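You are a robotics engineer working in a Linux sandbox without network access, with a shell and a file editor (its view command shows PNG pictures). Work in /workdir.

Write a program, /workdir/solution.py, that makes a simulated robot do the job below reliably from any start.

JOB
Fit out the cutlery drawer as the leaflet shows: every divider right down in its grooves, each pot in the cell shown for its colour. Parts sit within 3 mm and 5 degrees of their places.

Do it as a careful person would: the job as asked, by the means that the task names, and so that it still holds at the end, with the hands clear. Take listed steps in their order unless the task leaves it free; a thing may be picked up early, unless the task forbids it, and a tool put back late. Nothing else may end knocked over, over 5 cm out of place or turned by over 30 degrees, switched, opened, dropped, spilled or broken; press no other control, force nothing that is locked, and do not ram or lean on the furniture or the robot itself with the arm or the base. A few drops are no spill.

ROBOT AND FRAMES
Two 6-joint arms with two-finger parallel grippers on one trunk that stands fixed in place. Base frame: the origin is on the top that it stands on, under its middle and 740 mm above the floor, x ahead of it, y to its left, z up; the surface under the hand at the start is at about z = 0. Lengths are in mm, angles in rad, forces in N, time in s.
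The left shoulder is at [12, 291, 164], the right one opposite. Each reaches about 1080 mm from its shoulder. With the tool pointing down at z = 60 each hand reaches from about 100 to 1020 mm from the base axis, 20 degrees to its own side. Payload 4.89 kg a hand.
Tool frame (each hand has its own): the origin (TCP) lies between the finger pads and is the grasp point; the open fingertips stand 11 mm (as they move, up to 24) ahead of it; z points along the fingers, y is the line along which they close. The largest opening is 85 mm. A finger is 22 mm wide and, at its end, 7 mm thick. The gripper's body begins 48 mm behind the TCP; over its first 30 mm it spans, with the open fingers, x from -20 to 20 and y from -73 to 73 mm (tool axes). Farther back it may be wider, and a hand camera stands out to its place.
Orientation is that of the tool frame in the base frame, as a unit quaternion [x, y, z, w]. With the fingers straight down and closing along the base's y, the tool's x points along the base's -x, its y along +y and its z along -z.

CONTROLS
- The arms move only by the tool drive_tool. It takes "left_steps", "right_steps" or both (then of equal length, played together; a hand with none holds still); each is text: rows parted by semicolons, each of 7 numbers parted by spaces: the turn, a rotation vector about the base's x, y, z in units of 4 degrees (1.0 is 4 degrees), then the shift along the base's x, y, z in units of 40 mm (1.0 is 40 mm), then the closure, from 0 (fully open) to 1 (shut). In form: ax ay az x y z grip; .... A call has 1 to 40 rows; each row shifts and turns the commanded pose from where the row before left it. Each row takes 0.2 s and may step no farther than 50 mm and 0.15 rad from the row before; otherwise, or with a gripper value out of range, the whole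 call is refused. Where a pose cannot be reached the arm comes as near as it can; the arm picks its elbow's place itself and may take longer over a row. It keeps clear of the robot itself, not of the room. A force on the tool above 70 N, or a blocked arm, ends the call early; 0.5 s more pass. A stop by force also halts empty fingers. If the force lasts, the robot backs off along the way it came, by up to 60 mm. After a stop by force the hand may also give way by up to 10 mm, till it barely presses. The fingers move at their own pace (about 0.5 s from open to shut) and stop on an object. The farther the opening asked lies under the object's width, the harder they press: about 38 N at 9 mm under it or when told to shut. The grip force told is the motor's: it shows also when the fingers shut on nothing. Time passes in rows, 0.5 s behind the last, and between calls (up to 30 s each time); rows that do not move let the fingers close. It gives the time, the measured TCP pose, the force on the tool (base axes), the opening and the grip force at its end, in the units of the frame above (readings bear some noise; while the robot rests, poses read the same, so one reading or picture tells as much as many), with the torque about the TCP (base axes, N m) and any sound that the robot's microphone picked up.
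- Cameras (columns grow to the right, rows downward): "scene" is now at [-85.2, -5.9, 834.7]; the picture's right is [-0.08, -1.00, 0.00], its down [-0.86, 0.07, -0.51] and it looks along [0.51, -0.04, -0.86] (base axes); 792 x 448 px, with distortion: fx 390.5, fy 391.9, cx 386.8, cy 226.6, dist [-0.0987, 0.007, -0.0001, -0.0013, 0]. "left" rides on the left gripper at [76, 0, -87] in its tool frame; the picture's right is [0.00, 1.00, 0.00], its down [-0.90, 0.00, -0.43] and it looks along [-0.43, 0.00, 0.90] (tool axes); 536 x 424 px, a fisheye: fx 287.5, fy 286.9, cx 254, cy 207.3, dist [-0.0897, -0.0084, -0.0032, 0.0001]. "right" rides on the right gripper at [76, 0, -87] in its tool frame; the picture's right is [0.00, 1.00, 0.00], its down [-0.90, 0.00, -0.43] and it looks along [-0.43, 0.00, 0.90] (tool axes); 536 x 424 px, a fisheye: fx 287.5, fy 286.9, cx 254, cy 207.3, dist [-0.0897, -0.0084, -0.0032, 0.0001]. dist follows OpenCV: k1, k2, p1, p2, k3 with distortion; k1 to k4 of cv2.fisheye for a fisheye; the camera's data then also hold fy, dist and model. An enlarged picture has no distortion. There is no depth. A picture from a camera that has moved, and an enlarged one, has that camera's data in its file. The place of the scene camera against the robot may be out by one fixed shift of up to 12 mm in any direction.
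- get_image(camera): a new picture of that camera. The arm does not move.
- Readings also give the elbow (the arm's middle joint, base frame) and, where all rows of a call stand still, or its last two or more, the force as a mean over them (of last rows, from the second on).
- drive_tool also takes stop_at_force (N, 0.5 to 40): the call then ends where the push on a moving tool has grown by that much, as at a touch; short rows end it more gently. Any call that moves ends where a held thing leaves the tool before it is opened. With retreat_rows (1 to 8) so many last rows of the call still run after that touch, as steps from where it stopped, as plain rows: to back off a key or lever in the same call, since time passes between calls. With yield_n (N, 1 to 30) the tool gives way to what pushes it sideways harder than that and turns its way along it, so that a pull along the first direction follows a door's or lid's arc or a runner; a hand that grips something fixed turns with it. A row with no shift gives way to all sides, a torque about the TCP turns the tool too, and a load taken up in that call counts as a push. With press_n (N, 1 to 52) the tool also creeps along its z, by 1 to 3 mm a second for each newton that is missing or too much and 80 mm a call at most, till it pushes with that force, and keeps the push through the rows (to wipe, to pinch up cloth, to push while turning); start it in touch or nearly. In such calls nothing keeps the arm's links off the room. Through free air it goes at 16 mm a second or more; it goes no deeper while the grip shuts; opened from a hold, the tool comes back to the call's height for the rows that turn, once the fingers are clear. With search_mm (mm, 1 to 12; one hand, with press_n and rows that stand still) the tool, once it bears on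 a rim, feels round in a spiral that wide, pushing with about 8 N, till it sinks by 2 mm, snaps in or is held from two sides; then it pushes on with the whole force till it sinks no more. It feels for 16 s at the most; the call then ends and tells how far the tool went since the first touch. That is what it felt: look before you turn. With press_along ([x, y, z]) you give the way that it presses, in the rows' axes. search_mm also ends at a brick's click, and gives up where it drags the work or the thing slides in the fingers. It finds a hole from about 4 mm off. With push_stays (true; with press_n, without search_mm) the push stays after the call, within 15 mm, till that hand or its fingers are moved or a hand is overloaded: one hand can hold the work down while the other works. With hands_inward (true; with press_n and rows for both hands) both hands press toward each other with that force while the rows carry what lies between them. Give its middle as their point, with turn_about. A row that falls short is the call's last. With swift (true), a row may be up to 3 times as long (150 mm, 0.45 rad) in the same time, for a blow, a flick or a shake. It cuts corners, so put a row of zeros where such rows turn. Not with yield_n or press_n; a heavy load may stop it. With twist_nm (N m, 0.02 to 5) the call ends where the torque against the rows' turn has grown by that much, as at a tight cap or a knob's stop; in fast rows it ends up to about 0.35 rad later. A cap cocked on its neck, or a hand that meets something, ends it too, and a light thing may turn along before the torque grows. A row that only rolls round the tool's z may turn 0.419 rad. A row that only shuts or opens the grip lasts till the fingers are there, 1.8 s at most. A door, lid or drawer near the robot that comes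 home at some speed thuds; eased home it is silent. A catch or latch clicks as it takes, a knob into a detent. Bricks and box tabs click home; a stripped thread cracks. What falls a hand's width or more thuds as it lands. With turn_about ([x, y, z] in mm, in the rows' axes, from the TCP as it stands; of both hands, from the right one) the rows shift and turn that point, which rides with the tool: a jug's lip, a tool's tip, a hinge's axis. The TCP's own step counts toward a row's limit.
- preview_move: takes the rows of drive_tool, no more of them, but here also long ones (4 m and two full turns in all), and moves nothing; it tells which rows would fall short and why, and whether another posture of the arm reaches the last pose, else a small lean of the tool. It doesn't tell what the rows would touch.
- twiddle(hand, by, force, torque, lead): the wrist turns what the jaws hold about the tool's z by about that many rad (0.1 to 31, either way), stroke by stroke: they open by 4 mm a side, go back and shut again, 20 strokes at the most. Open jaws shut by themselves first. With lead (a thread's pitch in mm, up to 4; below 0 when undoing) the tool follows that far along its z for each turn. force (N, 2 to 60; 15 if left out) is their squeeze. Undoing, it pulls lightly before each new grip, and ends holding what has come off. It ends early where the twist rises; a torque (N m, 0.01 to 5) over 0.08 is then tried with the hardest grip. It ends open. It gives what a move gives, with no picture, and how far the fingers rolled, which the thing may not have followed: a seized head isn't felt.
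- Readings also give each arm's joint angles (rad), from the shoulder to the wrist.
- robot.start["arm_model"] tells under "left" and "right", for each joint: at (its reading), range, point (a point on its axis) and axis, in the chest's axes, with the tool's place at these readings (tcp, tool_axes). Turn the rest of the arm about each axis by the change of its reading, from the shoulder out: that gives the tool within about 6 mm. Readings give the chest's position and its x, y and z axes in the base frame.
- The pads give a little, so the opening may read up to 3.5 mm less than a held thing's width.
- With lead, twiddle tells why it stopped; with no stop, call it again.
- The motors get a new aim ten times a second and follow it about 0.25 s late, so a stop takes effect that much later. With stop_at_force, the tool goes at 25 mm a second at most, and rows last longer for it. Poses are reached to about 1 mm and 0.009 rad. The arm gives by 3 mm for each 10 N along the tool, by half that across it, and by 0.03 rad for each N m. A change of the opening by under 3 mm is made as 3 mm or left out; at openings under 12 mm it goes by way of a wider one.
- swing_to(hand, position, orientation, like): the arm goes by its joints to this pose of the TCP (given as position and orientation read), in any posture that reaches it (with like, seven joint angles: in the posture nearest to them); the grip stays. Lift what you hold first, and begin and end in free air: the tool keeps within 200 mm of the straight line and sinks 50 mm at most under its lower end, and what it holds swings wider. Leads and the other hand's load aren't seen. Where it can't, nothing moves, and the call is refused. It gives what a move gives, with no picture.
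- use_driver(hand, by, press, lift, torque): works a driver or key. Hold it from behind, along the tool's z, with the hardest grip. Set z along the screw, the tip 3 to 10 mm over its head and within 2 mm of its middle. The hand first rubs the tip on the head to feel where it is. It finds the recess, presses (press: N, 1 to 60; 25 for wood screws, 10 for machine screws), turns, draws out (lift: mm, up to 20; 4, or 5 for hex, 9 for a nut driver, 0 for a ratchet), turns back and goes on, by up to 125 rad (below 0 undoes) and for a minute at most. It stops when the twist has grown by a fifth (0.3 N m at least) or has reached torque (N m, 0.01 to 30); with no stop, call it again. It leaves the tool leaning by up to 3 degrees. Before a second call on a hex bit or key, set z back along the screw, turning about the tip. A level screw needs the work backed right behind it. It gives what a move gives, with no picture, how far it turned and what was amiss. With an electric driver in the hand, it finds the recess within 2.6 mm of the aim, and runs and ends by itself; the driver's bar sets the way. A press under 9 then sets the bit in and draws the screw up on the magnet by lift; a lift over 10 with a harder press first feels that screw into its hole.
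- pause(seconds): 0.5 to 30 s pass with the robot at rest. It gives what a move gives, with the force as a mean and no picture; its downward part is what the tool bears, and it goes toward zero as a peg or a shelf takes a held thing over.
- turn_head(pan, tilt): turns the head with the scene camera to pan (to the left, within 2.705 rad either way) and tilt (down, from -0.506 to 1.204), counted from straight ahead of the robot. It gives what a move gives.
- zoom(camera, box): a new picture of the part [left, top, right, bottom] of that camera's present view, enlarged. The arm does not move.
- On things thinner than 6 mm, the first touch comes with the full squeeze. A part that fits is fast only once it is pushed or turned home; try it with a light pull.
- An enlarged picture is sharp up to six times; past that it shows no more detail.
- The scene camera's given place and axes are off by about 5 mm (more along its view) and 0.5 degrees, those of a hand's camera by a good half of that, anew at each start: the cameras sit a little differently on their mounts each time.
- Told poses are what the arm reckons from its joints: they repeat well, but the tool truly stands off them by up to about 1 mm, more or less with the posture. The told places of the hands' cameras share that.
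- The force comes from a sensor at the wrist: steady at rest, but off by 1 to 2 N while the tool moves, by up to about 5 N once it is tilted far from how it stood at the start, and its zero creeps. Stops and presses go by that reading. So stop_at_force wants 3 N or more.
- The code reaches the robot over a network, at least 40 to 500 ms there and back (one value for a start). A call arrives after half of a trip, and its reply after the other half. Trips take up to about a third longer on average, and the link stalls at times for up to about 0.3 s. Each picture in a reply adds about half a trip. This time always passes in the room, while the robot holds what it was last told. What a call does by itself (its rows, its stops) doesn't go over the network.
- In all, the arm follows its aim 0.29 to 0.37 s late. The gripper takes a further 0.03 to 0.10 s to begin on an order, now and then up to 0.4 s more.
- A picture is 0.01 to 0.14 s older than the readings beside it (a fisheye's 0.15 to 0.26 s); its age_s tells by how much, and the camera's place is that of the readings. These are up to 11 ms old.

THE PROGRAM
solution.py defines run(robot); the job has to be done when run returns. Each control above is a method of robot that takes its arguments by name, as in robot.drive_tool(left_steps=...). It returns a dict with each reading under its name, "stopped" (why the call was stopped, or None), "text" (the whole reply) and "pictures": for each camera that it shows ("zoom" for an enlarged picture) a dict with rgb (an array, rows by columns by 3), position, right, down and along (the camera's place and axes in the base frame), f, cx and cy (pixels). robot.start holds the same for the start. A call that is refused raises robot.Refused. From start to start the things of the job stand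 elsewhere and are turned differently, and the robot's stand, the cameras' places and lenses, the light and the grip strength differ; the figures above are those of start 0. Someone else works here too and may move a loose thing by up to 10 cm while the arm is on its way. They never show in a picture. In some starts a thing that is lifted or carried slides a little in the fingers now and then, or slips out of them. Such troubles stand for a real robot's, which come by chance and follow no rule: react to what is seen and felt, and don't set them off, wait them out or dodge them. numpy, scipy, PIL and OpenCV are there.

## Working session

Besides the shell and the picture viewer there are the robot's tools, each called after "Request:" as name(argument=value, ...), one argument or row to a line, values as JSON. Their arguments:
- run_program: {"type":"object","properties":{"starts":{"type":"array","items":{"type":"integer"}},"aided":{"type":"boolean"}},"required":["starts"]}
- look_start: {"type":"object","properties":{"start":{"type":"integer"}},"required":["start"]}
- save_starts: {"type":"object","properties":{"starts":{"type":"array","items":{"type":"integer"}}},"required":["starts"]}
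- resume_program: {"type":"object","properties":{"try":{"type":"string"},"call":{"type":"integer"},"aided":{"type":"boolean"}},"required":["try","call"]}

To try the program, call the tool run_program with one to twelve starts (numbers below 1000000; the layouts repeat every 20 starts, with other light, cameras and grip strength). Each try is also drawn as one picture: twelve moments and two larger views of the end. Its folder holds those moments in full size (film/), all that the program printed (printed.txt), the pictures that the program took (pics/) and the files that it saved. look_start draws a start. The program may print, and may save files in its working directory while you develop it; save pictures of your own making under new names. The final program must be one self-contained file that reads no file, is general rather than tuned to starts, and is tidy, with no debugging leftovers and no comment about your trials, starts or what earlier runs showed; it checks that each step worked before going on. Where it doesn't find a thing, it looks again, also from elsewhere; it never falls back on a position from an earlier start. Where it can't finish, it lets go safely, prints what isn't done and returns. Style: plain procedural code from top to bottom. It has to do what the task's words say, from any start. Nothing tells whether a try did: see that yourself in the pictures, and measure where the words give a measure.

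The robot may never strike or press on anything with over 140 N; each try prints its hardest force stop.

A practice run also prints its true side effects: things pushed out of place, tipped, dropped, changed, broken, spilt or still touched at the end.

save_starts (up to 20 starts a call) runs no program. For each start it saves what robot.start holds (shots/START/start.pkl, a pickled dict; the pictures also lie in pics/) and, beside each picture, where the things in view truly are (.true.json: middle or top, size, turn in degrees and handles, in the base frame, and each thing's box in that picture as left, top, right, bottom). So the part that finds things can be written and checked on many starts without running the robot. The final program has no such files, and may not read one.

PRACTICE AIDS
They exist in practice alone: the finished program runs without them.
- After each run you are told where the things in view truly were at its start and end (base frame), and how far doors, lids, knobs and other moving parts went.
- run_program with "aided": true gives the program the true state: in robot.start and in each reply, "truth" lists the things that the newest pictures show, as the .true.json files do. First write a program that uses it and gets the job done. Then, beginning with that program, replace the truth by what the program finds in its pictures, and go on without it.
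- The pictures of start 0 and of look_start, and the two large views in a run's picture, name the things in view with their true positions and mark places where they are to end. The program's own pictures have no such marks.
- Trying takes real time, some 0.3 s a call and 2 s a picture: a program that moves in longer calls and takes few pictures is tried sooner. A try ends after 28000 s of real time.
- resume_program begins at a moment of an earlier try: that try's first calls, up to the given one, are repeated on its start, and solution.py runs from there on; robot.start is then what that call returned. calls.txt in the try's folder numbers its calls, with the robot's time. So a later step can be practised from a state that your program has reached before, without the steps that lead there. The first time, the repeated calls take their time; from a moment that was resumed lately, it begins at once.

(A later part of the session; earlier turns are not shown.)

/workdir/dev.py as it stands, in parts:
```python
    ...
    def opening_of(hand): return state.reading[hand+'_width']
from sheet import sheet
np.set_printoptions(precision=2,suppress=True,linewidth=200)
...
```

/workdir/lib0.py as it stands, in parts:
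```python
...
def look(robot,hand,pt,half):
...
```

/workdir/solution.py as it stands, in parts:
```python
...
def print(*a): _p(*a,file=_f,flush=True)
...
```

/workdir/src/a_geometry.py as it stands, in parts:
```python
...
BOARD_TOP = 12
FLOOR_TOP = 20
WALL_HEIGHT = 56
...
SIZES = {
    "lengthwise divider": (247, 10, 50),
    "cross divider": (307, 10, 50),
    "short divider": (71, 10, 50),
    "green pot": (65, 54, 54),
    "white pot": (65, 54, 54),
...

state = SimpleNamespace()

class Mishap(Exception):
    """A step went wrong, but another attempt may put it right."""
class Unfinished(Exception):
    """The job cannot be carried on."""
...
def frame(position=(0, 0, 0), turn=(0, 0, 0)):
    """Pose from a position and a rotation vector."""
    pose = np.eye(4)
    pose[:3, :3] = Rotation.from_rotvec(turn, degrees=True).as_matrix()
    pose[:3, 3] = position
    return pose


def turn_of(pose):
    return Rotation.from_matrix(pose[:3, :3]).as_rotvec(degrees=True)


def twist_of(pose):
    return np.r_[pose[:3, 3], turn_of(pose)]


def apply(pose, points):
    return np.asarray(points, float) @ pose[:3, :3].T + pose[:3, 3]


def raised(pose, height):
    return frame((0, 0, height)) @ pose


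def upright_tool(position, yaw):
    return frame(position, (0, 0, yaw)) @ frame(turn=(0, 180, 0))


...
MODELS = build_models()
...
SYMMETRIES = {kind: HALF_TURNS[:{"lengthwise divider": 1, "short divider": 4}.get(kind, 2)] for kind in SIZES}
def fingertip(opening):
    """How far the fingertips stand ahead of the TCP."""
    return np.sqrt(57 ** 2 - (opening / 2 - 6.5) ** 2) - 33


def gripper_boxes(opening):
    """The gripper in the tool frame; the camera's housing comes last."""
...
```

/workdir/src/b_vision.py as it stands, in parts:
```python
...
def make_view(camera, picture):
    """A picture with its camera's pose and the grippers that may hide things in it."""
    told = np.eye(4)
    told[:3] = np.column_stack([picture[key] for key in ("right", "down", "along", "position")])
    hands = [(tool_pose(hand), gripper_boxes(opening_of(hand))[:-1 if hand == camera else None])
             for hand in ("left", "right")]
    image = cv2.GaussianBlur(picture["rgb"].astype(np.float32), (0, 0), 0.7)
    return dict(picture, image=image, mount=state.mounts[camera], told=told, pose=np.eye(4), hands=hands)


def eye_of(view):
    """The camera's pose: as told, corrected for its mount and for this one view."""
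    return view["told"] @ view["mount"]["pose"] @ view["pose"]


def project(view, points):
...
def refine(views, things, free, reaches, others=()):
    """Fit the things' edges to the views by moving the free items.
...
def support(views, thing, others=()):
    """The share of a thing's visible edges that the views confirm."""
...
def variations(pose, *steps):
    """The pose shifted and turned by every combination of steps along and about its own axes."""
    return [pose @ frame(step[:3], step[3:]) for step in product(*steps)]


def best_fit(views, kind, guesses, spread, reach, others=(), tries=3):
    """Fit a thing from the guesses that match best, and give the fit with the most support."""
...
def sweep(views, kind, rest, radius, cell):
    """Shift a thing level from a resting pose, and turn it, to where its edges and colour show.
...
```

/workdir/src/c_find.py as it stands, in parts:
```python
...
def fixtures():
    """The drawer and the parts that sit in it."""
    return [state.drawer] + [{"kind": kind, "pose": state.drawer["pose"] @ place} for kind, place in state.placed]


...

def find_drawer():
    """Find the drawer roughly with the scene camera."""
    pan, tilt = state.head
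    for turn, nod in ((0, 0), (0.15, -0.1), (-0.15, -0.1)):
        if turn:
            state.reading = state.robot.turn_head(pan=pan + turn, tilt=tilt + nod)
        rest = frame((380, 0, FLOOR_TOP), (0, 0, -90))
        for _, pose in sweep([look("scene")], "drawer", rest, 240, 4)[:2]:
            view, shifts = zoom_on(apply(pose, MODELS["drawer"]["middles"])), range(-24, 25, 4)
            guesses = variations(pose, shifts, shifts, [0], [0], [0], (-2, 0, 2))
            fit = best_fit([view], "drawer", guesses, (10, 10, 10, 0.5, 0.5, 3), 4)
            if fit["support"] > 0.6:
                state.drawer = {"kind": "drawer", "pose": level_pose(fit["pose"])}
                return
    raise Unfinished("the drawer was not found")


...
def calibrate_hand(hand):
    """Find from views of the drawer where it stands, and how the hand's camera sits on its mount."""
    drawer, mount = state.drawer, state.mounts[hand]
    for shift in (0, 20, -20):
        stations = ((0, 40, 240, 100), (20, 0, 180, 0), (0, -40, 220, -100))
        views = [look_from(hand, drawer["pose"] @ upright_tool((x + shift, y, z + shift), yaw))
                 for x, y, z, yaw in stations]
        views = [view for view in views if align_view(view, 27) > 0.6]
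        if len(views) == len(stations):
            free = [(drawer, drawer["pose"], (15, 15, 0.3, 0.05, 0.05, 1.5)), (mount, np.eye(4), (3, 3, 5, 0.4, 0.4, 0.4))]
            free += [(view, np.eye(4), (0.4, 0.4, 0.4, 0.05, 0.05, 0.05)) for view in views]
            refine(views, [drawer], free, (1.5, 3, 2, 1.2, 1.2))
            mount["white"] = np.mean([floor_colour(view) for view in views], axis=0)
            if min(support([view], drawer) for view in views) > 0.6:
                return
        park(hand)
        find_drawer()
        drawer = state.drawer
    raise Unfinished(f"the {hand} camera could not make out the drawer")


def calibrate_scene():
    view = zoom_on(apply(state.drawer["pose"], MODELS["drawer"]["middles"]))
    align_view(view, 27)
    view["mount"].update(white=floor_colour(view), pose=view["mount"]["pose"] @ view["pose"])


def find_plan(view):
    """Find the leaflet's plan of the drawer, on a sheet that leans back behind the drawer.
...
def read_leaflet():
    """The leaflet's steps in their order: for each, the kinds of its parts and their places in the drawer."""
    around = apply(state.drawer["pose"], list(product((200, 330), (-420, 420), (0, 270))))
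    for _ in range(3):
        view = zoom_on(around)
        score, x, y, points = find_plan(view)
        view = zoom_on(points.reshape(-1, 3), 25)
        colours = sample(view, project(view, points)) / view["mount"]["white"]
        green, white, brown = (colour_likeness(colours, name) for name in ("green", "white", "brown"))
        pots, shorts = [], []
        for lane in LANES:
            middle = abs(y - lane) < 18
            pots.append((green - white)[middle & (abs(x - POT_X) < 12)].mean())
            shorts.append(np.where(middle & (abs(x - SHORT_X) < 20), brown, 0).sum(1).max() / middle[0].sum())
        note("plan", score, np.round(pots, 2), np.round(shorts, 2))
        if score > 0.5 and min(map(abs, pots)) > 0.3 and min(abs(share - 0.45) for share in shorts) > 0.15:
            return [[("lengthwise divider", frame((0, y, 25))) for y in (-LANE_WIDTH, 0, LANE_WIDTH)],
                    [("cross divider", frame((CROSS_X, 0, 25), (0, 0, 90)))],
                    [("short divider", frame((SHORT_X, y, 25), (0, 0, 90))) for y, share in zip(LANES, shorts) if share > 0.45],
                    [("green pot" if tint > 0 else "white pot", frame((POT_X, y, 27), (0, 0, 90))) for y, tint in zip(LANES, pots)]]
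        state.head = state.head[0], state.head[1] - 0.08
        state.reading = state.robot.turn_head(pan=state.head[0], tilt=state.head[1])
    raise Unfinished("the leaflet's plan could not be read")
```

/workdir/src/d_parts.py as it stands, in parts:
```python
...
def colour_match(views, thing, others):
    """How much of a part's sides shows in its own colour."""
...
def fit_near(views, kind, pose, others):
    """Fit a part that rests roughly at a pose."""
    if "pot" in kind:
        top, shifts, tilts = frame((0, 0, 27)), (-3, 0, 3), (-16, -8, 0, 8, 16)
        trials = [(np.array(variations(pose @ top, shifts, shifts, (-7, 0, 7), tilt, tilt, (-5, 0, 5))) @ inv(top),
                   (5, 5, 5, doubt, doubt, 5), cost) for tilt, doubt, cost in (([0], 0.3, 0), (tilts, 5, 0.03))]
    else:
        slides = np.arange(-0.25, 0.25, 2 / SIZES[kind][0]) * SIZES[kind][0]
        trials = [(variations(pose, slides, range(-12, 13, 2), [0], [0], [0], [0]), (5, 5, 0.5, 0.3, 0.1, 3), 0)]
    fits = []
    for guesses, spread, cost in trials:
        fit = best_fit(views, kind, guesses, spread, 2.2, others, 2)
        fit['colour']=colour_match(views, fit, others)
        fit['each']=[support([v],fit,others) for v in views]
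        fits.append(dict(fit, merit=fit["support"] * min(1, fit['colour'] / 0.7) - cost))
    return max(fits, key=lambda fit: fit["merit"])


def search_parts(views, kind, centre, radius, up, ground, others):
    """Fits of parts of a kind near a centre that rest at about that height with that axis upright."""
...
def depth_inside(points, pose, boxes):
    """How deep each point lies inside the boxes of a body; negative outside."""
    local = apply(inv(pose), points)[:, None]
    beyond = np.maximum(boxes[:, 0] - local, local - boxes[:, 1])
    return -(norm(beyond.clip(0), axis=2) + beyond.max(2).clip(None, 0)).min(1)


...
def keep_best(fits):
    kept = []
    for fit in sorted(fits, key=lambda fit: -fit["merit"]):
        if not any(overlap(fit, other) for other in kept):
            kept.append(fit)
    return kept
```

```bash
cd /workdir && git init -q 2>/dev/null; mv src/b_vision.py src/c_vision.py; mv src/c_find.py src/d_find.py; mv src/d_parts.py src/e_parts.py
cat > src/b_motion.py <<'EOF'


# ---------------------------------------------------------------- moving

def tool_pose(hand):
    pose = frame(state.reading[hand + "_position"])
    pose[:3, :3] = Rotation.from_quat(state.reading[hand + "_orientation"]).as_matrix()
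    return pose


def opening_of(hand):
    return state.reading[hand + "_width"]


def heading(hand, pose):
    """The tool's yaw at which the wrist stands in the middle of its range."""
    x, y, _ = apply(pose, (0, 0, -200)) - (60, 420 * SIDES[hand], 0)
    return np.degrees(np.arctan2(y, x) + SIDES[hand] * np.arcsin(min(1, 127 / np.hypot(x, y))))


def split(hand, pose):
    """A tool pose as position, lean and yaw, the yaw counted within the wrist's range."""
    lean = np.cross((0, 0, -1), pose[:3, 2])
    lean *= np.degrees(np.arctan2(norm(lean), -pose[2, 2])) / (norm(lean) + 1e-12)
    yaw, middle = turn_of(frame(turn=-lean) @ pose @ frame(turn=(0, 180, 0)))[2], heading(hand, pose)
    return np.r_[pose[:3, 3], lean[:2], middle + (yaw - middle + 180) % 360 - 180]


def way_between(hand, first, last, pace, turn_pace):
    """Evenly spaced tool poses from one pose to another."""
    first, last = split(hand, first), split(hand, last)
    count = int(max(norm((last - first)[:3]) / pace, norm((last - first)[3:]) / turn_pace)) + 1
    return [frame(step[:3], (*step[3:5], 0)) @ upright_tool((0, 0, 0), step[5])
            for step in np.linspace(first, last, count + 1)[1:]]


def rows_through(hand, poses):
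    rows = [(*turn_of(pose @ inv(last)) / 4, *(pose - last)[:3, 3] / 40, state.closure[hand])
            for last, pose in zip([tool_pose(hand), *poses], poses)]
    return {hand + "_steps": "; ".join(" ".join(f"{value:.5f}" for value in row) for row in rows)}


def reachable(hand, *poses):
    """Whether the hand can go through these poses one after the other."""
    way = [tool_pose(hand)]
    for pose in poses:
        way += way_between(hand, way[-1], pose, 200, 60)
    return (all(abs(split(hand, pose)[5] - heading(hand, pose)) < 165 for pose in poses)
            and "fall short" not in state.robot.preview_move(**rows_through(hand, way[1:]))["text"])


def drive(hand, poses, **options):
    """Go through poses, one to a row; tell whether nothing stopped that."""
    state.reading = state.robot.drive_tool(**rows_through(hand, poses), **options)
    stopped = state.reading["stopped"] or ""
    if hand in state.held and ("left the tool" in stopped or opening_of(hand) < state.held[hand]["width"] - 5):
        state.lost = state.held.pop(hand)["kind"], tool_pose(hand)[:3, 3]
        raise Mishap("a part slipped out of the fingers")
    return not stopped


def move(hand, goal, pace=28, **options):
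    """Go straight to a pose; tell whether nothing stopped that."""
    way = way_between(hand, tool_pose(hand), goal, pace, 6.5) + [goal]
    return all(drive(hand, way[first:first + 40], **options) for first in range(0, len(way), 40))


def feel_to(hand, goal, force=6):
    """Go slowly toward a pose, up to a touch; tell whether the way was free."""
    return move(hand, goal, 5, stop_at_force=force)


def at_height(pose, height):
    return raised(pose, height - pose[2, 3])


def travel(hand, goal, height=TRAVEL_HEIGHT):
    """Go to a pose in free air, by a way that keeps above everything on the top."""
    here = tool_pose(hand)
    way = [at_height(here, height)] * int(here[2, 3] < height - 5) + [at_height(goal, max(height, goal[2, 3]))]
    for pose in way + [goal] * int(goal[2, 3] < height):
        if not move(hand, pose):
            raise Mishap("the arm met something on its way")


def settle(hand, goal, half_length):
    """Bring the hand to a pose more exactly than one move does, by hops that free the joints' play."""
    for _ in range(6):
        error = inv(goal) @ tool_pose(hand)
        sway = abs(np.radians(turn_of(error)[2])) * half_length
        if abs(error[1, 3]) + sway < 0.3 and abs(error[0, 3]) < 0.5:
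            break
        drive(hand, [raised(goal, 12) @ frame(turn=(0, 0, 3.5 * (sway > 0.15))), goal, goal])


def set_opening(hand, opening):
    state.closure[hand] = float(np.clip(1 - opening / 85, 0, 1))
    drive(hand, [tool_pose(hand)] * 2)


def park(hand):
    """Take a hand out to its side, clear of the work and of the scene camera's view."""
    rest = upright_tool((560, 650 * SIDES[hand], 370), 0)
    if norm((tool_pose(hand) - rest)[:3, 3]) > 20:
        travel(hand, rest, 340)


def use(hand):
    for other in SIDES:
        if other != hand:
            park(other)
EOF
python - <<'EOF'
s=open('/workdir/src/a_geometry.py').read()
s=s.replace('''state = SimpleNamespace()''','''SIDES = {"left": 1, "right": -1}
TRAVEL_HEIGHT = 165

state = SimpleNamespace()''')
open('/workdir/src/a_geometry.py','w').write(s)
s=open('/workdir/src/c_vision.py').read()
s=s.replace('''def eye_of(view):''','''def look(camera):
    view = make_view(camera, state.robot.get_image(camera=camera)["pictures"][camera])
    if camera == "scene":
        state.scene = view
    return view


def look_from(hand, pose):
    """A view of a hand's camera from a tool pose, or from as near to it as the arm reaches."""
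    for _ in range(8):
        if reachable(hand, pose):
            travel(hand, pose)
            break
        pose = frame(0.12 * ((480, 200 * SIDES[hand], 260) - pose[:3, 3])) @ pose
    return look(hand)


def zoom_on(points, margin=12):
    """An enlarged view of the scene camera that shows these points."""
    pixels, size = project(state.scene, points), np.array(state.scene["image"].shape[1::-1])
    low = (pixels.min(0) - margin).clip(0, size - 30)
    box = np.r_[low, (pixels.max(0) + margin).clip(low + 30, size)]
    return make_view("scene", state.robot.zoom(camera="scene", box=box.tolist())["pictures"]["zoom"])


def eye_of(view):''').replace('for hand in ("left", "right")]','for hand in SIDES]')
open('/workdir/src/c_vision.py','w').write(s)
s=open('/workdir/src/d_find.py').read()
s=s.replace('''def find_drawer():
    """Find the drawer roughly with the scene camera."""
    pan, tilt = state.head
    for turn, nod in ((0, 0), (0.15, -0.1), (-0.15, -0.1)):
        if turn:
            state.reading = state.robot.turn_head(pan=pan + turn, tilt=tilt + nod)
        rest = frame((380, 0, FLOOR_TOP), (0, 0, -90))
        for _, pose in sweep([look("scene")], "drawer", rest, 240, 4)[:2]:''','''def scene_views():
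    """Views of the scene camera: first as it stands, then with the head turned other ways."""
    yield look("scene")
    for pan, tilt in ((0, 0.9), (0.25, 1), (-0.25, 1)):
        state.reading = state.robot.turn_head(pan=pan, tilt=tilt)
        yield look("scene")


def find_drawer():
    """Find the drawer roughly with the scene camera."""
    for scene in scene_views():
        for _, pose in sweep([scene], "drawer", frame((380, 0, FLOOR_TOP), (0, 0, -90)), 240, 4)[:2]:''')
s=s.replace('''    for _ in range(3):
        view = zoom_on(around)
        score, x, y, points = find_plan(view)
''','''    for _ in scene_views():
        score, x, y, points = find_plan(zoom_on(around))
''').replace('''        state.head = state.head[0], state.head[1] - 0.08
        state.reading = state.robot.turn_head(pan=state.head[0], tilt=state.head[1])
''','')
s=s.replace('''            if min(support([view], drawer)''','''            note("calibrated", hand, twist_of(drawer["pose"]), twist_of(mount["pose"]), [round(support([view], drawer), 2) for view in views])
            if min(support([view], drawer)''')
open('/workdir/src/d_find.py','w').write(s)
s=open('/workdir/src/e_parts.py').read()
s=s.replace("2.2, others, 2)","2.2, others, 2 if \"pot\" in kind else 4)")
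s+='''

def survey(hand, centre, radius, kinds):
    """Look at a place from three sides, and give the parts of these kinds that stand there."""
    use(hand)
    set_opening(hand, 85)
    yaws = (-115, 0, 115) if split(hand, tool_pose(hand))[5] < 0 else (115, 0, -115)
    views = [look_from(hand, frame((*centre[:2], 0), (0, 0, yaw)) @ upright_tool((-25, 0, 240), 0)) for yaw in yaws]
    fits = []
    for kind in kinds:
        fits += search_parts(views, kind, centre, radius, 2, 7 if "pot" in kind else BOARD_TOP, fixtures())
    note("survey", things=keep_best(fits), views=views)
    return [fit for fit in keep_best(fits) if fit["merit"] > 0.5]
'''
open('/workdir/src/e_parts.py','w').write(s)
EOF
cat > src/f_job.py <<'EOF'


# ---------------------------------------------------------------- taking a part

def grips_for(kind):
    """Ways to hold a part from above: the tool's pose in the part's frame, the width held and a cost."""
    length, width, height = SIZES[kind]
    ways = [(0, width, 0), (180, width, 0)] + [(90, length, 0.5), (-90, length, 0.5)] * ("pot" in kind)
    shifts = {"cross divider": (-30, 30), "lengthwise divider": (0, 15)}.get(kind, (0, -10, 10))
    depths = (20,) if "pot" in kind else (30, 22)
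    return [{"kind": kind, "width": across, "cost": cost + abs(lean) / 8 + abs(shift) / 20 + (depths[0] - depth) / 8,
             "pose": frame((0, 0, height / 2 - depth), (0, 0, yaw))
             @ frame((shift, 0, 0), (0, 180 + lean, 0)) @ frame((0, 0, -fingertip(across)))}
            for (yaw, across, cost), shift, depth, lean in product(ways, shifts, depths, (0, -15, 15, -28, 28, -40, 40))]


def clearance(tool, opening, things):
    """The least gap between the gripper at a pose and the things or the board."""
    boxes = gripper_boxes(opening)
    points = np.vstack([apply(thing["pose"], MODELS[thing["kind"]]["middles"]) for thing in things])
    points = points[norm(points - tool[:3, 3], axis=1) < 170]
    corners = apply(tool, [corner for box in boxes[:2] for corner in product(*box.T)])
    corners = np.vstack([corners, corners - 2 * np.outer((corners - tool[:3, 3]) @ tool[:3, 1], tool[:3, 1])])
    return min(-depth_inside(points, tool, boxes).max(initial=-30), corners[:, 2].min())


def approach(tool, distance):
    return tool @ frame((0, 0, -distance))


def choose_grip(hand, parts, places):
    """The best part to take for one of the places, and how: gives part, grip, opening and place."""
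    choices = []
    for part, (kind, place) in product(parts, places):
        if part["kind"] != kind:
            continue
        around = fixtures() + [other for other in state.loose if other is not part]
        for grip in grips_for(kind):
            tool = part["pose"] @ grip["pose"]
            for play in (18, 10):
                gap = clearance(tool, grip["width"] + play, around)
                if gap > 4:
                    break
            for same in SYMMETRIES[kind][:2]:
                seat = state.drawer["pose"] @ place @ same @ grip["pose"]
                turns = [split(hand, pose)[5] for pose in (tool_pose(hand), tool, seat)]
                cost = grip["cost"] + max(0, 5 - gap) * (1 + (gap < 0)) + (18 - play) / 8 + abs(np.diff(turns)).sum() / 300
                choices.append((cost - 3 * part["merit"], part, grip, grip["width"] + play, (kind, place), seat))
        
    for cost, part, grip, opening, place, seat in sorted(choices, key=lambda choice: choice[0])[:150]:
        tool, kind = part["pose"] @ grip["pose"], grip["kind"]
        if ("pot" in kind or clearance(seat, grip["width"] + 8, fixtures()) > 1) and reachable(
                hand, approach(tool, 95), tool, at_height(tool, TRAVEL_HEIGHT), raised(seat, 80), seat):
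            note("grip", round(cost, 1), opening, twist_of(inv(upright_tool((0, 0, 0), 0)) @ grip["pose"]), things=[part])
            return part, grip, opening, place, seat @ inv(grip["pose"])
    raise Mishap("no part can be reached")


def take(hand, part, grip, opening):
    """Check from close by that the part is where it was seen, grip it and lift it."""
    kind, around = part["kind"], fixtures() + [other for other in state.loose if other is not part]
    travel(hand, approach(part["pose"] @ grip["pose"], 95))
    set_opening(hand, opening)
    view = look(hand)
    shifts = range(-6, 7, 2)
    seen = best_fit([view], kind, variations(part["pose"], shifts, shifts, [0], [0], [0], [0]),
                    (2, 2, 0.5, 0.5, 0.3, 2), 2, around, 2)
    note("close look", colour_match([view], seen, around), things=[seen], views=[view])
    if seen["support"] < 0.45 or colour_match([view], seen, around) < 0.6:
        raise Mishap(f"a {kind} is no longer where it was seen")
    tool = seen["pose"] @ grip["pose"]
    move(hand, approach(tool, 55))
    if not feel_to(hand, tool, 5):
        move(hand, approach(tool, 60))
        raise Mishap(f"the fingers met something beside a {kind}")
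    set_opening(hand, grip["width"] - (4 if "pot" in kind else 10))
    if abs(opening_of(hand) - grip["width"]) > 2.5:
        set_opening(hand, opening)
        move(hand, approach(tool, 60))
        raise Mishap(f"the fingers did not close on a {kind}")
    state.held[hand] = grip
    state.loose = [other for other in state.loose if other is not part]
    if not move(hand, raised(tool, 25), 8):
        raise Mishap(f"a {kind} is stuck")


# ---------------------------------------------------------------- fitting a part

def drawer_views(hand, part):
    """Views of a part in or over the drawer, by a hand's and the scene camera, aligned on the drawer."""
    views = [look(hand), zoom_on(apply(part["pose"], MODELS[part["kind"]]["middles"]), 35)]
    for view in views:
        refine([view], fixtures(), [(view, np.eye(4), (1, 1, 1, 0.1, 0.1, 0.1))], (3, 2, 1.2), [part])
    return views


def measure_held(hand):
    """Where the held part hangs, as seen against the drawer."""
    grip = state.held[hand]
    part = {"kind": grip["kind"], "pose": tool_pose(hand) @ inv(grip["pose"])}
    views = drawer_views(hand, part)
    note("drawer seen", [round(support([view], state.drawer, fixtures()[1:] + [part]), 2) for view in views], *[twist_of(v["pose"]) for v in views])
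    offset = eye_of(views[0]) @ inv(views[0]["pose"]) @ inv(eye_of(views[0]))
    tool = inv(offset) @ tool_pose(hand)
    pitches = np.arange(-4, 5) * 250 / SIZES[part["kind"]][0]
    guesses = np.array(variations(tool, range(-14, 15, 2), [0], range(-6, 17, 2), [0], pitches, [0])) @ inv(grip["pose"])
    along, across = abs(grip["pose"][:3, 1]) < 0.5, abs(grip["pose"][:3, 1]) > 0.5
    seen = best_fit(views, part["kind"], guesses, (*np.where(along, 4, 0.3), *np.where(across, 3, 0.15)), 2, fixtures())
    note("held", [round(support([view], seen, fixtures()), 2) for view in views], twist_of(inv(tool @ inv(grip["pose"])) @ seen["pose"]), things=[seen], views=views, hand=hand)
    if seen["support"] < 0.4:
        raise Mishap(f"the held {part['kind']} could not be made out")
    state.held[hand] = dict(grip, pose=inv(seen["pose"]) @ tool)
    return seen["pose"]


def insert(hand, target):
    """Lower the held part into its place; tell whether it went in."""
    grip = state.held[hand]
    kind, length = grip["kind"], SIZES[grip["kind"]][0]
    travel(hand, raised(target, 95) @ grip["pose"])
    feel_to(hand, raised(target, 78) @ grip["pose"])
    for attempt in range(4):
        hold = inv(measure_held(hand)) @ tool_pose(hand)
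        rim = raised(target, WALL_HEIGHT + 4) @ hold
        move(hand, at_height(rim, tool_pose(hand)[2, 3]))
        feel_to(hand, rim)
        settle(hand, rim, length / 2)
        feel_to(hand, at_height(tool_pose(hand), rim[2, 3] - WALL_HEIGHT - 8))
        short_by = tool_pose(hand)[2, 3] - (target @ hold)[2, 3]
        note("lowered", round(short_by, 1), twist_of(inv(rim) @ at_height(tool_pose(hand), rim[2, 3])))
        if short_by > (32 if "pot" in kind else 3):
            drive(hand, [tool_pose(hand)] * 2, press_n=10, search_mm=4, press_along=[0, 0, -1])
            short_by = tool_pose(hand)[2, 3] - (target @ hold)[2, 3]
            note("searched", round(short_by, 1), twist_of(inv(rim) @ at_height(tool_pose(hand), rim[2, 3])), state.reading["text"][:300])
        if short_by < (32 if "pot" in kind else 3):
            return True
        move(hand, at_height(tool_pose(hand), rim[2, 3] + 15), 10)
    return False


def release(hand):
    grip = state.held.pop(hand)
    set_opening(hand, grip["width"] + 14)
    move(hand, approach(tool_pose(hand), 50), 15)


def inspect(hand, kind, target):
    """Where a part really lies that should be at a target."""
    travel(hand, at_height(tool_pose(hand), 190))
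    views = drawer_views(hand, {"kind": kind, "pose": target})
    pitches = np.arange(-3, 4) * 250 / SIZES[kind][0]
    guesses = variations(target, [0], [0], range(0, 61, 2), [0], pitches, [0])
    seen = best_fit(views, kind, guesses, (1.5, 1, 3, 1, 2, 1), 2, fixtures(), 4)
    note("inspect", [round(support([view], seen, fixtures()), 2) for view in views], twist_of(inv(target) @ seen["pose"]), things=[seen], views=views)
    return seen


def fit_one(places, kinds):
    """Take one part to one of the places; give that place."""
    if not any(part["kind"] == kind for part in state.loose for kind, _ in places):
        hand, centre, radius = {"lengthwise divider": ("left", (0, 285, 0), 150), "cross divider": ("left", (0, 285, 0), 150),
                                "short divider": ("right", (-30, -280, 0), 200)}.get(places[0][0], ("right", (80, -340, 0), 200))
        state.loose = survey(hand, apply(state.drawer["pose"], centre), radius,
                             [kind for kind in kinds if (SIZES[kind][0] > 100) == (hand == "left")])
        state.hand = hand
    hand = state.hand
    part, grip, opening, place, target = choose_grip(hand, state.loose, places)
    take(hand, part, grip, opening)
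    if not insert(hand, target):
        raise Unfinished("a part does not go in")
    release(hand)
    inspect(hand, part["kind"], target)
    return place


def run(robot):
    vars(state).update(robot=robot, reading=robot.start, closure=dict.fromkeys(SIDES, 0), held={}, placed=[], loose=[], lost=None,
                       mounts={camera: {"pose": np.eye(4), "white": np.ones(3)} for camera in ("scene", *SIDES)})
    for hand in SIDES:
        park(hand)
    find_drawer()
    calibrate_scene()
    steps = read_leaflet()
    for hand in ("right", "left"):
        use(hand)
        calibrate_hand(hand)
    park("left")
    calibrate_scene()
    mishaps = 0
    for places in steps:
        while places:
            try:
                place = fit_one(places, dict.fromkeys(kind for step in steps for kind, _ in step))
                state.placed.append(place)
                places[:] = [other for other in places if other is not place]
            except Mishap as mishap:
                print(mishap)
                note("mishap", mishap, views=[look("scene")])
                state.loose, mishaps = [], mishaps + 1
                if mishaps > 3 or state.held:
                    return
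    for hand in SIDES:
        park(hand)
EOF
cat > wrap.py <<'EOF'


# ======== dev wrapper ========
import pickle, time, traceback
_log = open("log.txt", "w"); _notes = []; _t0 = time.process_time()
np.set_printoptions(precision=2, suppress=True, linewidth=250)
_truth = [None]
def _err(fit):
    T = _truth[0]
    if not T: return ""
    T = T["things"] if isinstance(T, dict) else T
    c = [t for t in T if t["name"] == fit["kind"]]
    if not c: return "no truth"
    p = fit["pose"]; t = min(c, key=lambda t: norm(t["centre"] - p[:3, 3]))
    return "err %s true yaw %s tilt %s" % ((p[:3, 3] - t["centre"]).round(1), t["yaw"], t["tilt"])
def _slim(v):
    d = {k: x for k, x in v.items() if k not in ("image", "rgb")}
    d["mount"] = dict(v["mount"]); d["jpg"] = cv2.imencode(".jpg", v["rgb"], [1, 96, cv2.IMWRITE_JPEG_SAMPLING_FACTOR, cv2.IMWRITE_JPEG_SAMPLING_FACTOR_444])[1]
    return d
def note(tag, *a, things=(), views=(), hand=None):
    print("[%d] %s t=%.0f call %d cpu %.0f:" % (len(_notes), tag, state.reading["time"], _Spy.n, time.process_time() - _t0), *a, file=_log)
    for f in things:
        p = f["pose"]
        print("     ", f["kind"][:6], p[:3, 3].round(1), "yaw %.1f tilt %.1f" % (np.degrees(np.arctan2(p[1, 0], p[0, 0])), np.degrees(np.arccos(min(1, p[2, 2])))),
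              *["%s %.2f" % (k, f[k]) for k in ("support", "colour", "merit") if k in f], _err(f), file=_log)
    _log.flush()
    _notes.append(dict(tag=tag, things=[dict(t) for t in things], views=[_slim(v) for v in views], truth=_truth[0],
                       drawer=dict(getattr(state, "drawer", {})), placed=list(state.placed), loose=[dict(t) for t in state.loose], held=dict(state.held),
                       tools={h: tool_pose(h) for h in SIDES}))
    pickle.dump({k: v for k, v in vars(state).items() if k not in ("robot", "reading", "scene")}, open("state%04d.pkl" % _Spy.n, "wb")) if tag in ("grip", "mishap", "survey") else 0
class _Spy:
    n = 0
    def __init__(s, r): s.r = r; s.start = r.start; s.Refused = r.Refused; _truth[0] = r.start.get("truth")
    def __getattr__(s, name):
        def call(**k):
            _Spy.n += 1
            r = getattr(s.r, name)(**k)
            if r.get("truth") and name in ("get_image", "zoom"):
                new = r["truth"]["things"] if isinstance(r["truth"], dict) else r["truth"]
                if name == "get_image" or not _truth[0]: _truth[0] = new
            if name == "drive_tool":
                h = "left" if "left_steps" in k else "right"
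                odd = [l for l in r["text"].split("\n") if "out of reach" in l or "sound" in l.lower() or "heard" in l]
                st = r["stopped"] or ""
                if odd or (st and "as much as was asked" not in st): print("   !", _Spy.n, r["time"], h, r[h + "_position"], r[h + "_width"], st[:160], [o[:200] for o in odd], file=_log)
            return r
        return call
_run = run
def run(robot):
    try: _run(_Spy(robot))
    except Exception:
        print(traceback.format_exc()[-600:]); print(traceback.format_exc(), file=_log)
    finally:
        print("end t=%.0f calls %d cpu %.0f placed %d" % (state.reading["time"], _Spy.n, time.process_time() - _t0, len(state.placed)))
        _log.flush(); pickle.dump(_notes, open("notes.pkl", "wb"))
EOF
cat > build.sh <<'EOF'
#!/bin/bash
cd /workdir; cat src/[a-y]_*.py wrap.py $1 > solution.py; python -c "import ast;ast.parse(open('solution.py').read())"; wc -l solution.py
EOF
chmod +x build.sh; ./build.sh; sed -i "s/^from sheet import sheet/from sheet import sheet\ndef note(*a,**k): pass/" dev.py
```

```text
1023 solution.py
```

Request:
run_program(
  starts=[0,15,7],
  aided=true,
)

```text
start 0: the program ran to its end; ended at 211 s after 100 calls; force stops 0; side effects: cutlery long0 is still touched; picture: runs/015_start0/film.png
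truly, at the start (base frame, mm): lengthwise divider middle [370.0, 205.0, 37.0], turned -90.0 degrees; lengthwise divider middle [370.0, 250.0, 37.0], turned -90.0 degrees; lengthwise divider middle [370.0, 295.0, 37.0], turned -90.0 degrees; cross divider middle [370.0, 340.0, 37.0], turned 0.0 degrees; short divider middle [260.0, -265.0, 37.0], turned -90.0 degrees; short divider middle [305.0, -265.0, 37.0], turned -90.0 degrees; short divider middle [350.0, -265.0, 37.0], turned -90.0 degrees; green pot middle [417.0, -282.0, 39.0], turned 99.0 degrees; white pot middle [495.0, -265.0, 39.0], turned -90.0 degrees; green pot middle [468.0, -455.0, 33.0], turned -33.0 degrees; white pot middle [410.0, -365.0, 39.0], turned -90.0 degrees; cutlery drawer leaflet middle [654.0, 116.0, 133.0], turned -91.0 degrees; orange t-shirt middle [672.0, -433.0, 44.0], its own corners (two of the hem, then the upper outer ends) [[680.0, -527.0, 3.0], [654.0, -423.0, 2.0], [801.0, -514.0, 12.0], [613.0, -502.0, 1.0]], the middle of its top edge [704.0, -323.0, 5.0], 12% lying open; drawer box middle [366.0, -15.0, 52.0], turned -90.0 degrees; drawer parts board middle [370.0, -15.0, 13.0], turned -90.0 degrees
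truly, at the end (base frame, mm): lengthwise divider middle [371.0, -17.0, 118.0], turned -90.0 degrees; lengthwise divider middle [370.0, 250.0, 37.0], turned -90.0 degrees; lengthwise divider middle [370.0, 295.0, 37.0], turned -90.0 degrees; cross divider middle [370.0, 340.0, 37.0], turned 0.0 degrees; short divider middle [260.0, -265.0, 37.0], turned -90.0 degrees; short divider middle [305.0, -265.0, 37.0], turned -90.0 degrees; short divider middle [350.0, -265.0, 37.0], turned -90.0 degrees; green pot middle [417.0, -282.0, 39.0], turned 99.0 degrees; white pot middle [495.0, -265.0, 39.0], turned -90.0 degrees; green pot middle [468.0, -455.0, 33.0], turned -33.0 degrees; white pot middle [410.0, -365.0, 39.0], turned -90.0 degrees; drawer box middle [368.0, -20.0, 52.0], turned -91.0 degrees; drawer parts board middle [370.0, -15.0, 13.0], turned -90.0 degrees; cutlery drawer leaflet middle [654.0, 116.0, 133.0], turned -91.0 degrees; orange t-shirt middle [672.0, -433.0, 44.0], its own corners (two of the hem, then the upper outer ends) [[680.0, -527.0, 3.0], [654.0, -423.0, 2.0], [801.0, -514.0, 12.0], [613.0, -502.0, 1.0]], the middle of its top edge [704.0, -323.0, 5.0], 12% lying open
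Traceback (most recent call last):
  File "solution.py", line 1018, in run
    try: _run(_Spy(robot))
         ~~~~^^^^^^^^^^^^^
  File "solution.py", line 958, in run
    place = fit_one(places, dict.fromkeys(kind for step in steps for kind, _ in step))
  File "solution.py", line 935, in fit_one
    raise Unfinished("a part does not go in")
<run_path>.Unfinished: a part does not go in

end t=211 calls 100 cpu 33 placed 0

start 15: the program ran to its end; ended at 314 s after 115 calls; force stops 0; side effects: cutlery long0 is still touched; picture: runs/015_start15/film.png
truly, at the start (base frame, mm): lengthwise divider middle [320.0, 155.0, 37.0], turned -90.0 degrees; lengthwise divider middle [320.0, 200.0, 37.0], turned -90.0 degrees; lengthwise divider middle [320.0, 245.0, 37.0], turned -90.0 degrees; cross divider middle [320.0, 290.0, 37.0], turned 0.0 degrees; short divider middle [210.0, -315.0, 37.0], turned -90.0 degrees; short divider middle [255.0, -315.0, 37.0], turned -90.0 degrees; short divider middle [300.0, -315.0, 37.0], turned -90.0 degrees; green pot middle [360.0, -315.0, 39.0], turned -90.0 degrees; white pot middle [445.0, -315.0, 39.0], turned -90.0 degrees; green pot middle [445.0, -415.0, 39.0], turned -90.0 degrees; white pot middle [360.0, -485.0, 35.0], turned -115.0 degrees; orange t-shirt middle [622.0, -483.0, 44.0], its own corners (two of the hem, then the upper outer ends) [[630.0, -577.0, 3.0], [604.0, -473.0, 2.0], [751.0, -564.0, 12.0], [563.0, -552.0, 1.0]], the middle of its top edge [654.0, -373.0, 5.0], 12% lying open; drawer box middle [316.0, -65.0, 52.0], turned -90.0 degrees; drawer parts board middle [320.0, -65.0, 13.0], turned -90.0 degrees; cutlery drawer leaflet middle [609.0, -131.0, 133.0], turned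 -94.0 degrees
truly, at the end (base frame, mm): lengthwise divider middle [326.0, -130.0, 120.0], turned -88.0 degrees; lengthwise divider middle [333.0, -142.0, 45.0], turned -91.0 degrees; lengthwise divider middle [320.0, 245.0, 37.0], turned -90.0 degrees; cross divider middle [320.0, 290.0, 37.0], turned 0.0 degrees; short divider middle [210.0, -315.0, 37.0], turned -90.0 degrees; short divider middle [255.0, -315.0, 37.0], turned -90.0 degrees; short divider middle [300.0, -315.0, 37.0], turned -90.0 degrees; green pot middle [360.0, -315.0, 39.0], turned -90.0 degrees; white pot middle [445.0, -315.0, 39.0], turned -90.0 degrees; green pot middle [445.0, -415.0, 39.0], turned -90.0 degrees; white pot middle [360.0, -486.0, 35.0], turned -115.0 degrees; drawer box middle [323.0, -64.0, 52.0], turned -91.0 degrees; drawer parts board middle [320.0, -65.0, 13.0], turned -90.0 degrees; cutlery drawer leaflet middle [609.0, -131.0, 133.0], turned -94.0 degrees; orange t-shirt middle [622.0, -483.0, 44.0], its own corners (two of the hem, then the upper outer ends) [[630.0, -577.0, 3.0], [604.0, -473.0, 2.0], [751.0, -564.0, 12.0], [563.0, -552.0, 1.0]], the middle of its top edge [654.0, -373.0, 5.0], 12% lying open
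Traceback (most recent call last):
  File "solution.py", line 1018, in run
    try: _run(_Spy(robot))
         ~~~~^^^^^^^^^^^^^
  File "solution.py", line 958, in run
    place = fit_one(places, dict.fromkeys(kind for step in steps for kind, _ in step))
  File "solution.py", line 935, in fit_one
    raise Unfinished("a part does not go in")
<run_path>.Unfinished: a part does not go in

end t=314 calls 115 cpu 35 placed 1

start 7: the program ran to its end; ended at 243 s after 124 calls; force stops 0; side effects: cutlery long1 is still touched; picture: runs/015_start7/film.png
truly, at the start (base frame, mm): lengthwise divider middle [320.0, 205.0, 37.0], turned -90.0 degrees; lengthwise divider middle [320.0, 250.0, 37.0], turned -90.0 degrees; lengthwise divider middle [320.0, 295.0, 37.0], turned -90.0 degrees; cross divider middle [320.0, 340.0, 37.0], turned 0.0 degrees; short divider middle [210.0, -265.0, 37.0], turned -90.0 degrees; short divider middle [255.0, -265.0, 37.0], turned -90.0 degrees; short divider middle [300.0, -265.0, 37.0], turned -90.0 degrees; green pot middle [360.0, -265.0, 39.0], turned -90.0 degrees; white pot middle [440.0, -339.0, 39.0], turned -1.0 degrees; green pot middle [480.0, -438.0, 35.0], turned 65.0 degrees; white pot middle [379.0, -450.0, 33.0], turned 129.0 degrees; drawer box middle [316.0, -15.0, 52.0], turned -90.0 degrees; drawer parts board middle [320.0, -15.0, 13.0], turned -90.0 degrees; orange t-shirt middle [622.0, -433.0, 44.0], its own corners (two of the hem, then the upper outer ends) [[630.0, -527.0, 3.0], [604.0, -423.0, 2.0], [751.0, -514.0, 12.0], [563.0, -502.0, 1.0]], the middle of its top edge [654.0, -323.0, 5.0], 12% lying open; cutlery drawer leaflet middle [632.0, 102.0, 133.0], turned -88.0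 degrees
truly, at the end (base frame, mm): lengthwise divider middle [320.0, 205.0, 37.0], turned -90.0 degrees; lengthwise divider middle [327.0, -96.0, 121.0], turned -90.0 degrees; lengthwise divider middle [321.0, -85.0, 45.0], turned -90.0 degrees; cross divider middle [320.0, 340.0, 37.0], turned 0.0 degrees; short divider middle [210.0, -265.0, 37.0], turned -90.0 degrees; short divider middle [255.0, -265.0, 37.0], turned -90.0 degrees; short divider middle [300.0, -265.0, 37.0], turned -90.0 degrees; green pot middle [360.0, -265.0, 39.0], turned -90.0 degrees; white pot middle [440.0, -339.0, 39.0], turned -1.0 degrees; green pot middle [480.0, -438.0, 35.0], turned 65.0 degrees; white pot middle [379.0, -450.0, 33.0], turned 129.0 degrees; drawer box middle [311.0, -8.0, 52.0], turned -90.0 degrees; drawer parts board middle [320.0, -15.0, 13.0], turned -90.0 degrees; cutlery drawer leaflet middle [632.0, 102.0, 133.0], turned -88.0 degrees; orange t-shirt middle [622.0, -433.0, 44.0], its own corners (two of the hem, then the upper outer ends) [[630.0, -527.0, 3.0], [604.0, -423.0, 2.0], [751.0, -514.0, 12.0], [563.0, -502.0, 1.0]], the middle of its top edge [654.0, -323.0, 5.0], 12% lying open
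Traceback (most recent call last):
  File "solution.py", line 1018, in run
    try: _run(_Spy(robot))
         ~~~~^^^^^^^^^^^^^
  File "solution.py", line 958, in run
    place = fit_one(places, dict.fromkeys(kind for step in steps for kind, _ in step))
  File "solution.py", line 935, in fit_one
    raise Unfinished("a part does not go in")
<run_path>.Unfinished: a part does not go in

end t=242 calls 124 cpu 34 placed 1
```

```bash
cd /workdir && cut -c1-200 runs/015_start0/log.txt | head -48; grep -v "^      " runs/015_start7/log.txt | cut -c1-200 | grep -v "^left\|^right"| head -40
```

```text
[0] plan t=11 call 10 cpu 7: 0.7243003845214844 [ 0.98 -0.98  0.98 -0.98] [1.   0.02 1.   1.  ]
[1] calibrated t=33 call 19 cpu 10: right [375.65 -14.9   20.     0.04  -0.01  -0.14] [ 0.53  0.3   0.45 -0.08  0.12  0.1 ] [np.float64(0.76), np.float64(0.77), np.float64(0.77)]
[2] calibrated t=58 call 30 cpu 13: left [375.21 -14.94  19.99   0.05  -0.04   0.02] [ 0.06  0.97 -2.28  0.01  0.26  0.17] [np.float64(0.8), np.float64(0.79), np.float64(0.8)]
[3] survey t=85 call 43 cpu 29:
      length [370.3 204.9  37.1] yaw 0.0 tilt 0.2 support 0.79 colour 0.90 merit 0.79 err [ 0.3 -0.1  0.1] true yaw -90.0 tilt 0
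      length [370.3 250.   37.4] yaw -0.0 tilt 0.1 support 0.79 colour 0.90 merit 0.79 err [ 0.3 -0.   0.4] true yaw -90.0 tilt 0
      length [370.2 295.   37.5] yaw -0.0 tilt 0.1 support 0.78 colour 0.96 merit 0.78 err [ 0.2 -0.   0.5] true yaw -90.0 tilt 0
      cross  [370.  339.7  37.4] yaw -179.9 tilt 0.3 support 0.73 colour 0.95 merit 0.73 err [-0.  -0.3  0.4] true yaw 0.0 tilt 0
      length [309.3 284.1  37.6] yaw -179.7 tilt 0.5 support 0.35 colour 0.91 merit 0.35 err [-60.7 -10.9   0.6] true yaw -90.0 tilt 0
      cross  [383.7 383.1  36.8] yaw -176.2 tilt 0.1 support 0.23 colour 0.77 merit 0.23 err [13.7 43.1 -0.2] true yaw 0.0 tilt 0
[4] grip t=85 call 44 cpu 30: -2.0 28 [  0.     0.   -18.98   0.     0.     0.  ]
      length [370.3 204.9  37.1] yaw 0.0 tilt 0.2 support 0.79 colour 0.90 merit 0.79 err [ 0.3 -0.1  0.1] true yaw -90.0 tilt 0
[5] close look t=108 call 48 cpu 31: 0.8503169535222103
      length [370.6 205.   37.1] yaw 0.1 tilt 0.2 support 0.81 err [ 0.6 -0.   0.1] true yaw -90.0 tilt 0
[6] drawer seen t=124 call 58 cpu 31: [np.float64(0.83), np.float64(0.77)] [-0.47 -0.02  0.2   0.01 -0.01 -0.01] [ 0.05 -0.67  0.12 -0.05 -0.01 -0.02]
[7] held t=124 call 58 cpu 31: [np.float64(0.79), np.float64(0.87)] [ 1.92  0.62 -4.62 -0.12  0.23 -0.02]
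      length [377.1 -15.1 118.1] yaw 0.1 tilt 0.7 support 0.88 err [ 2.1 -0.1 -4.9] true yaw -90.0 tilt 1
[8] lowered t=128 call 61 cpu 31: 47.4 [-0.38 -0.03  0.    0.08  0.27 -0.08]
   ! 62 136.4 left [373.8, -15.0, 90.5] 10.0 stopped in row 2 (left hand): it sank and bears again, or is held from two sides; the commanded pose is now the measured one []
[9] searched t=136 call 62 cpu 31: 21.7 [-0.68  0.17  0.    0.19  1.53 -0.08] time: 136.4
left_position: [373.8, -15.0, 90.5]
left_orientation: [-0.001, 1.0, 0.0, -0.011]
left_contact_force: [-0.8, 0.2, 1.1]
left_mean force: [0.07, 0.63, 4.57]
left_wrist_torque: [-0.09, -0.05, 0.0]
left_width: 10.0
left_gripper_force: 38.3
left_joint angles: [0.686, 0.267, 0.0, 1.96, 2.211, 1
[10] drawer seen t=138 call 65 cpu 31: [np.float64(0.81), np.float64(0.79)] [-0.37 -0.19  0.12  0.   -0.03  0.01] [-0.07 -0.57  0.14 -0.05 -0.   -0.02]
[11] held t=138 call 65 cpu 32: [np.float64(0.77), np.float64(0.81)] [ 0.88  0.14  6.79 -0.04  9.01  0.09]
      length [376.  -14.3 126.7] yaw 0.1 tilt 10.5 support 0.85 err [3.  0.7 0.7] true yaw -90.0 tilt 13
[12] lowered t=151 call 73 cpu 32: 28.1 [-0.6  -0.32  0.1   0.12  0.21 -0.04]
[13] searched t=169 call 74 cpu 32: 27.5 [ 1.47 -0.92 -0.24  0.1  -0.6  -0.38] time: 168.6
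left_position: [368.3, -16.3, 88.8]
left_orientation: [-0.003, 0.996, 0.001, 0.086]
left_contact_force: [7.7, 0.5, 5.0]
left_mean force: [-0.09, 0.45, 7.25]
left_wrist_torque: [-0.05, -0.56, -0.06]
left_width: 10.0
left_gripper_force: 37.7
left_joint angles: [0.757, 0.244, 0.0, 2.058, 2.
[14] drawer seen t=171 call 77 cpu 32: [np.float64(0.38), np.float64(0.3)] [ 1.49  0.98 -1.7  -0.11  0.06 -0.02] [-0.25 -0.01 -0.89  0.   -0.06 -0.21]
[15] held t=171 call 77 cpu 32: [np.float64(0.74), np.float64(0.46)] [ 0.25 -0.17  2.78 -0.05 10.93  0.27]
      length [371.7 -13.8 122. ] yaw 0.6 tilt 10.6 support 0.66 err [1.7 2.2 5. ] true yaw -90.0 tilt 14
[16] lowered t=184 call 86 cpu 32: 43.7 [ 0.58 -0.21 -0.21  0.29  0.5  -0.3 ]
   ! 87 189.4 left [365.1, -16.3, 87.3] 10.0 stopped in row 2 (left hand): it sank and bears again, or is held from two sides; the commanded pose is now the measured one []
[17] searched t=189 call 87 cpu 32: 32.4 [ 2.18  0.88 -0.79 -0.55  2.25 -0.49] time: 189.4
left_position: [365.1, -16.3, 87.3]
[0] plan t=8 call 8 cpu 8: 0.6434311866760254 [ 0.98 -0.98  0.98 -0.98] [1.   0.09 1.   1.  ]
[1] calibrated t=31 call 17 cpu 11: right [326.5  -14.9   20.01   0.06  -0.03   0.03] [-1.9   0.17  1.99  0.1   0.05  0.05] [np.float64(0.79), np.float64(0.79), np.float64(0.81)]
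[2] calibrated t=56 call 28 cpu 14: left [325.31 -15.55  20.01   0.04  -0.05  -0.07] [-0.42 -1.72  0.18 -0.08 -0.19 -0.06] [np.float64(0.77), np.float64(0.73), np.float64(0.76)]
[3] survey t=82 call 41 cpu 29:
[4] grip t=82 call 42 cpu 30: -1.8 28 [  0.     0.   -18.98   0.     0.     0.  ]
[5] close look t=105 call 46 cpu 30: 0.6813170889924679
[6] drawer seen t=120 call 56 cpu 30: [np.float64(0.72), np.float64(0.7)] [-0.08 -0.18  0.07  0.02 -0.01 -0.04] [ 0.05 -0.28  0.24 -0.02  0.01  0.02]
[7] held t=120 call 56 cpu 30: [np.float64(0.67), np.float64(0.85)] [-0.86 -0.02  2.57 -0.12 -0.01 -0.03]
[8] lowered t=134 call 65 cpu 30: 2.4 [-0.4  -0.1   0.   -0.05 -0.17  0.04]
[9] inspect t=139 call 71 cpu 31: [np.float64(0.88), np.float64(0.83)] [ 0.91 -0.17 -0.43 -0.27  0.08 -0.04]
[10] grip t=139 call 72 cpu 32: -2.1 28 [  0.     0.   -18.98   0.     0.     0.  ]
[11] close look t=146 call 76 cpu 32: 0.7568260455618099
[12] drawer seen t=162 call 86 cpu 32: [np.float64(0.72), np.float64(0.7)] [-0.06 -0.08  0.01  0.04 -0.01 -0.05] [ 0.09 -0.42  0.21 -0.03 -0.01  0.02]
[13] held t=162 call 86 cpu 33: [np.float64(0.76), np.float64(0.65)] [-0.14  0.02 -4.18 -0.08  0.02  0.01]
[14] lowered t=166 call 89 cpu 33: 51.0 [ 0.03 -0.23 -0.   -0.31 -0.12 -0.01]
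[15] searched t=182 call 90 cpu 33: 50.3 [ 7.05  6.45  0.    0.61 -0.58 -0.47] time: 182.2
[16] drawer seen t=184 call 93 cpu 33: [np.float64(0.34), np.float64(0.16)] [ 0.92  0.21  1.2   0.   -0.07  0.02] [ 0.3   0.21 -0.83  0.04  0.01 -0.08]
[17] held t=184 call 93 cpu 33: [np.float64(0.58), np.float64(0.6)] [-3.74 -0.22  5.84 -0.06  2.94  0.2 ]
[18] lowered t=196 call 102 cpu 33: 58.2 [-0.21 -0.49  0.01  0.11  0.26 -0.12]
   ! 103 203.0 left [326.7, -96.2, 96.6] 10.0 stopped in row 2 (left hand): it sank and bears again, or is held from two sides; the commanded pose is now the measured one []
[19] searched t=203 call 103 cpu 33: 33.2 [ 0.68 -2.49 -0.05  0.08 -9.05 -0.25] time: 203.0
[20] drawer seen t=205 call 106 cpu 33: [np.float64(0.25), np.float64(0.19)] [-0.85  0.06  0.17 -0.03 -0.04 -0.01] [ 0.04  0.17 -1.69 -0.    0.05  0.15]
[21] held t=205 call 106 cpu 34: [np.float64(0.75), np.float64(0.7)] [ 4.24  0.09 -5.78 -0.07 -3.86 -0.07]
[22] lowered t=216 call 114 cpu 34: 52.7 [ 0.22 -0.26  0.    0.05 -0.07  0.02]
   ! 115 224.9 left [323.4, -96.0, 95.8] 10.0 stopped in row 2 (left hand): it sank and bears again, or is held from two sides; the commanded pose is now the measured one []
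[23] searched t=225 call 115 cpu 34: 27.4 [ 1.91 -3.87  0.01  0.28 -6.26 -1.25] time: 224.9
[24] drawer seen t=227 call 118 cpu 34: [np.float64(0.29), np.float64(0.16)] [ 0.55  0.06  1.28 -0.02 -0.1   0.11] [ 0.02  0.09 -0.8  -0.   -0.    0.02]
[25] held t=227 call 118 cpu 34: [np.float64(0.67), np.float64(0.66)] [-0.33  0.04  1.81 -0.16 -5.51 -0.07]
[26] lowered t=233 call 122 cpu 34: 52.6 [-0.53 -0.24 -0.06 -0.02  0.27  0.1 ]
   ! 123 240.7 left [326.1, -96.3, 95.3] 10.0 stopped in row 2 (left hand): it sank and bears again, or is held from two sides; the commanded pose is now the measured one []
[27] searched t=241 call 123 cpu 34: 27.8 [ 1.26 -2.85  0.12  0.25 -8.56 -0.49] time: 240.7
Traceback (most recent call last):
  File "solution.py", line 1018, in run
    try: _run(_Spy(robot))
  File "solution.py", line 958, in run
    place = fit_one(places, dict.fromkeys(kind for step in steps for kind, _ in step))
  File "solution.py", line 935, in fit_one
    raise Unfinished("a part does not go in")
<run_path>.Unfinished: a part does not go in
```

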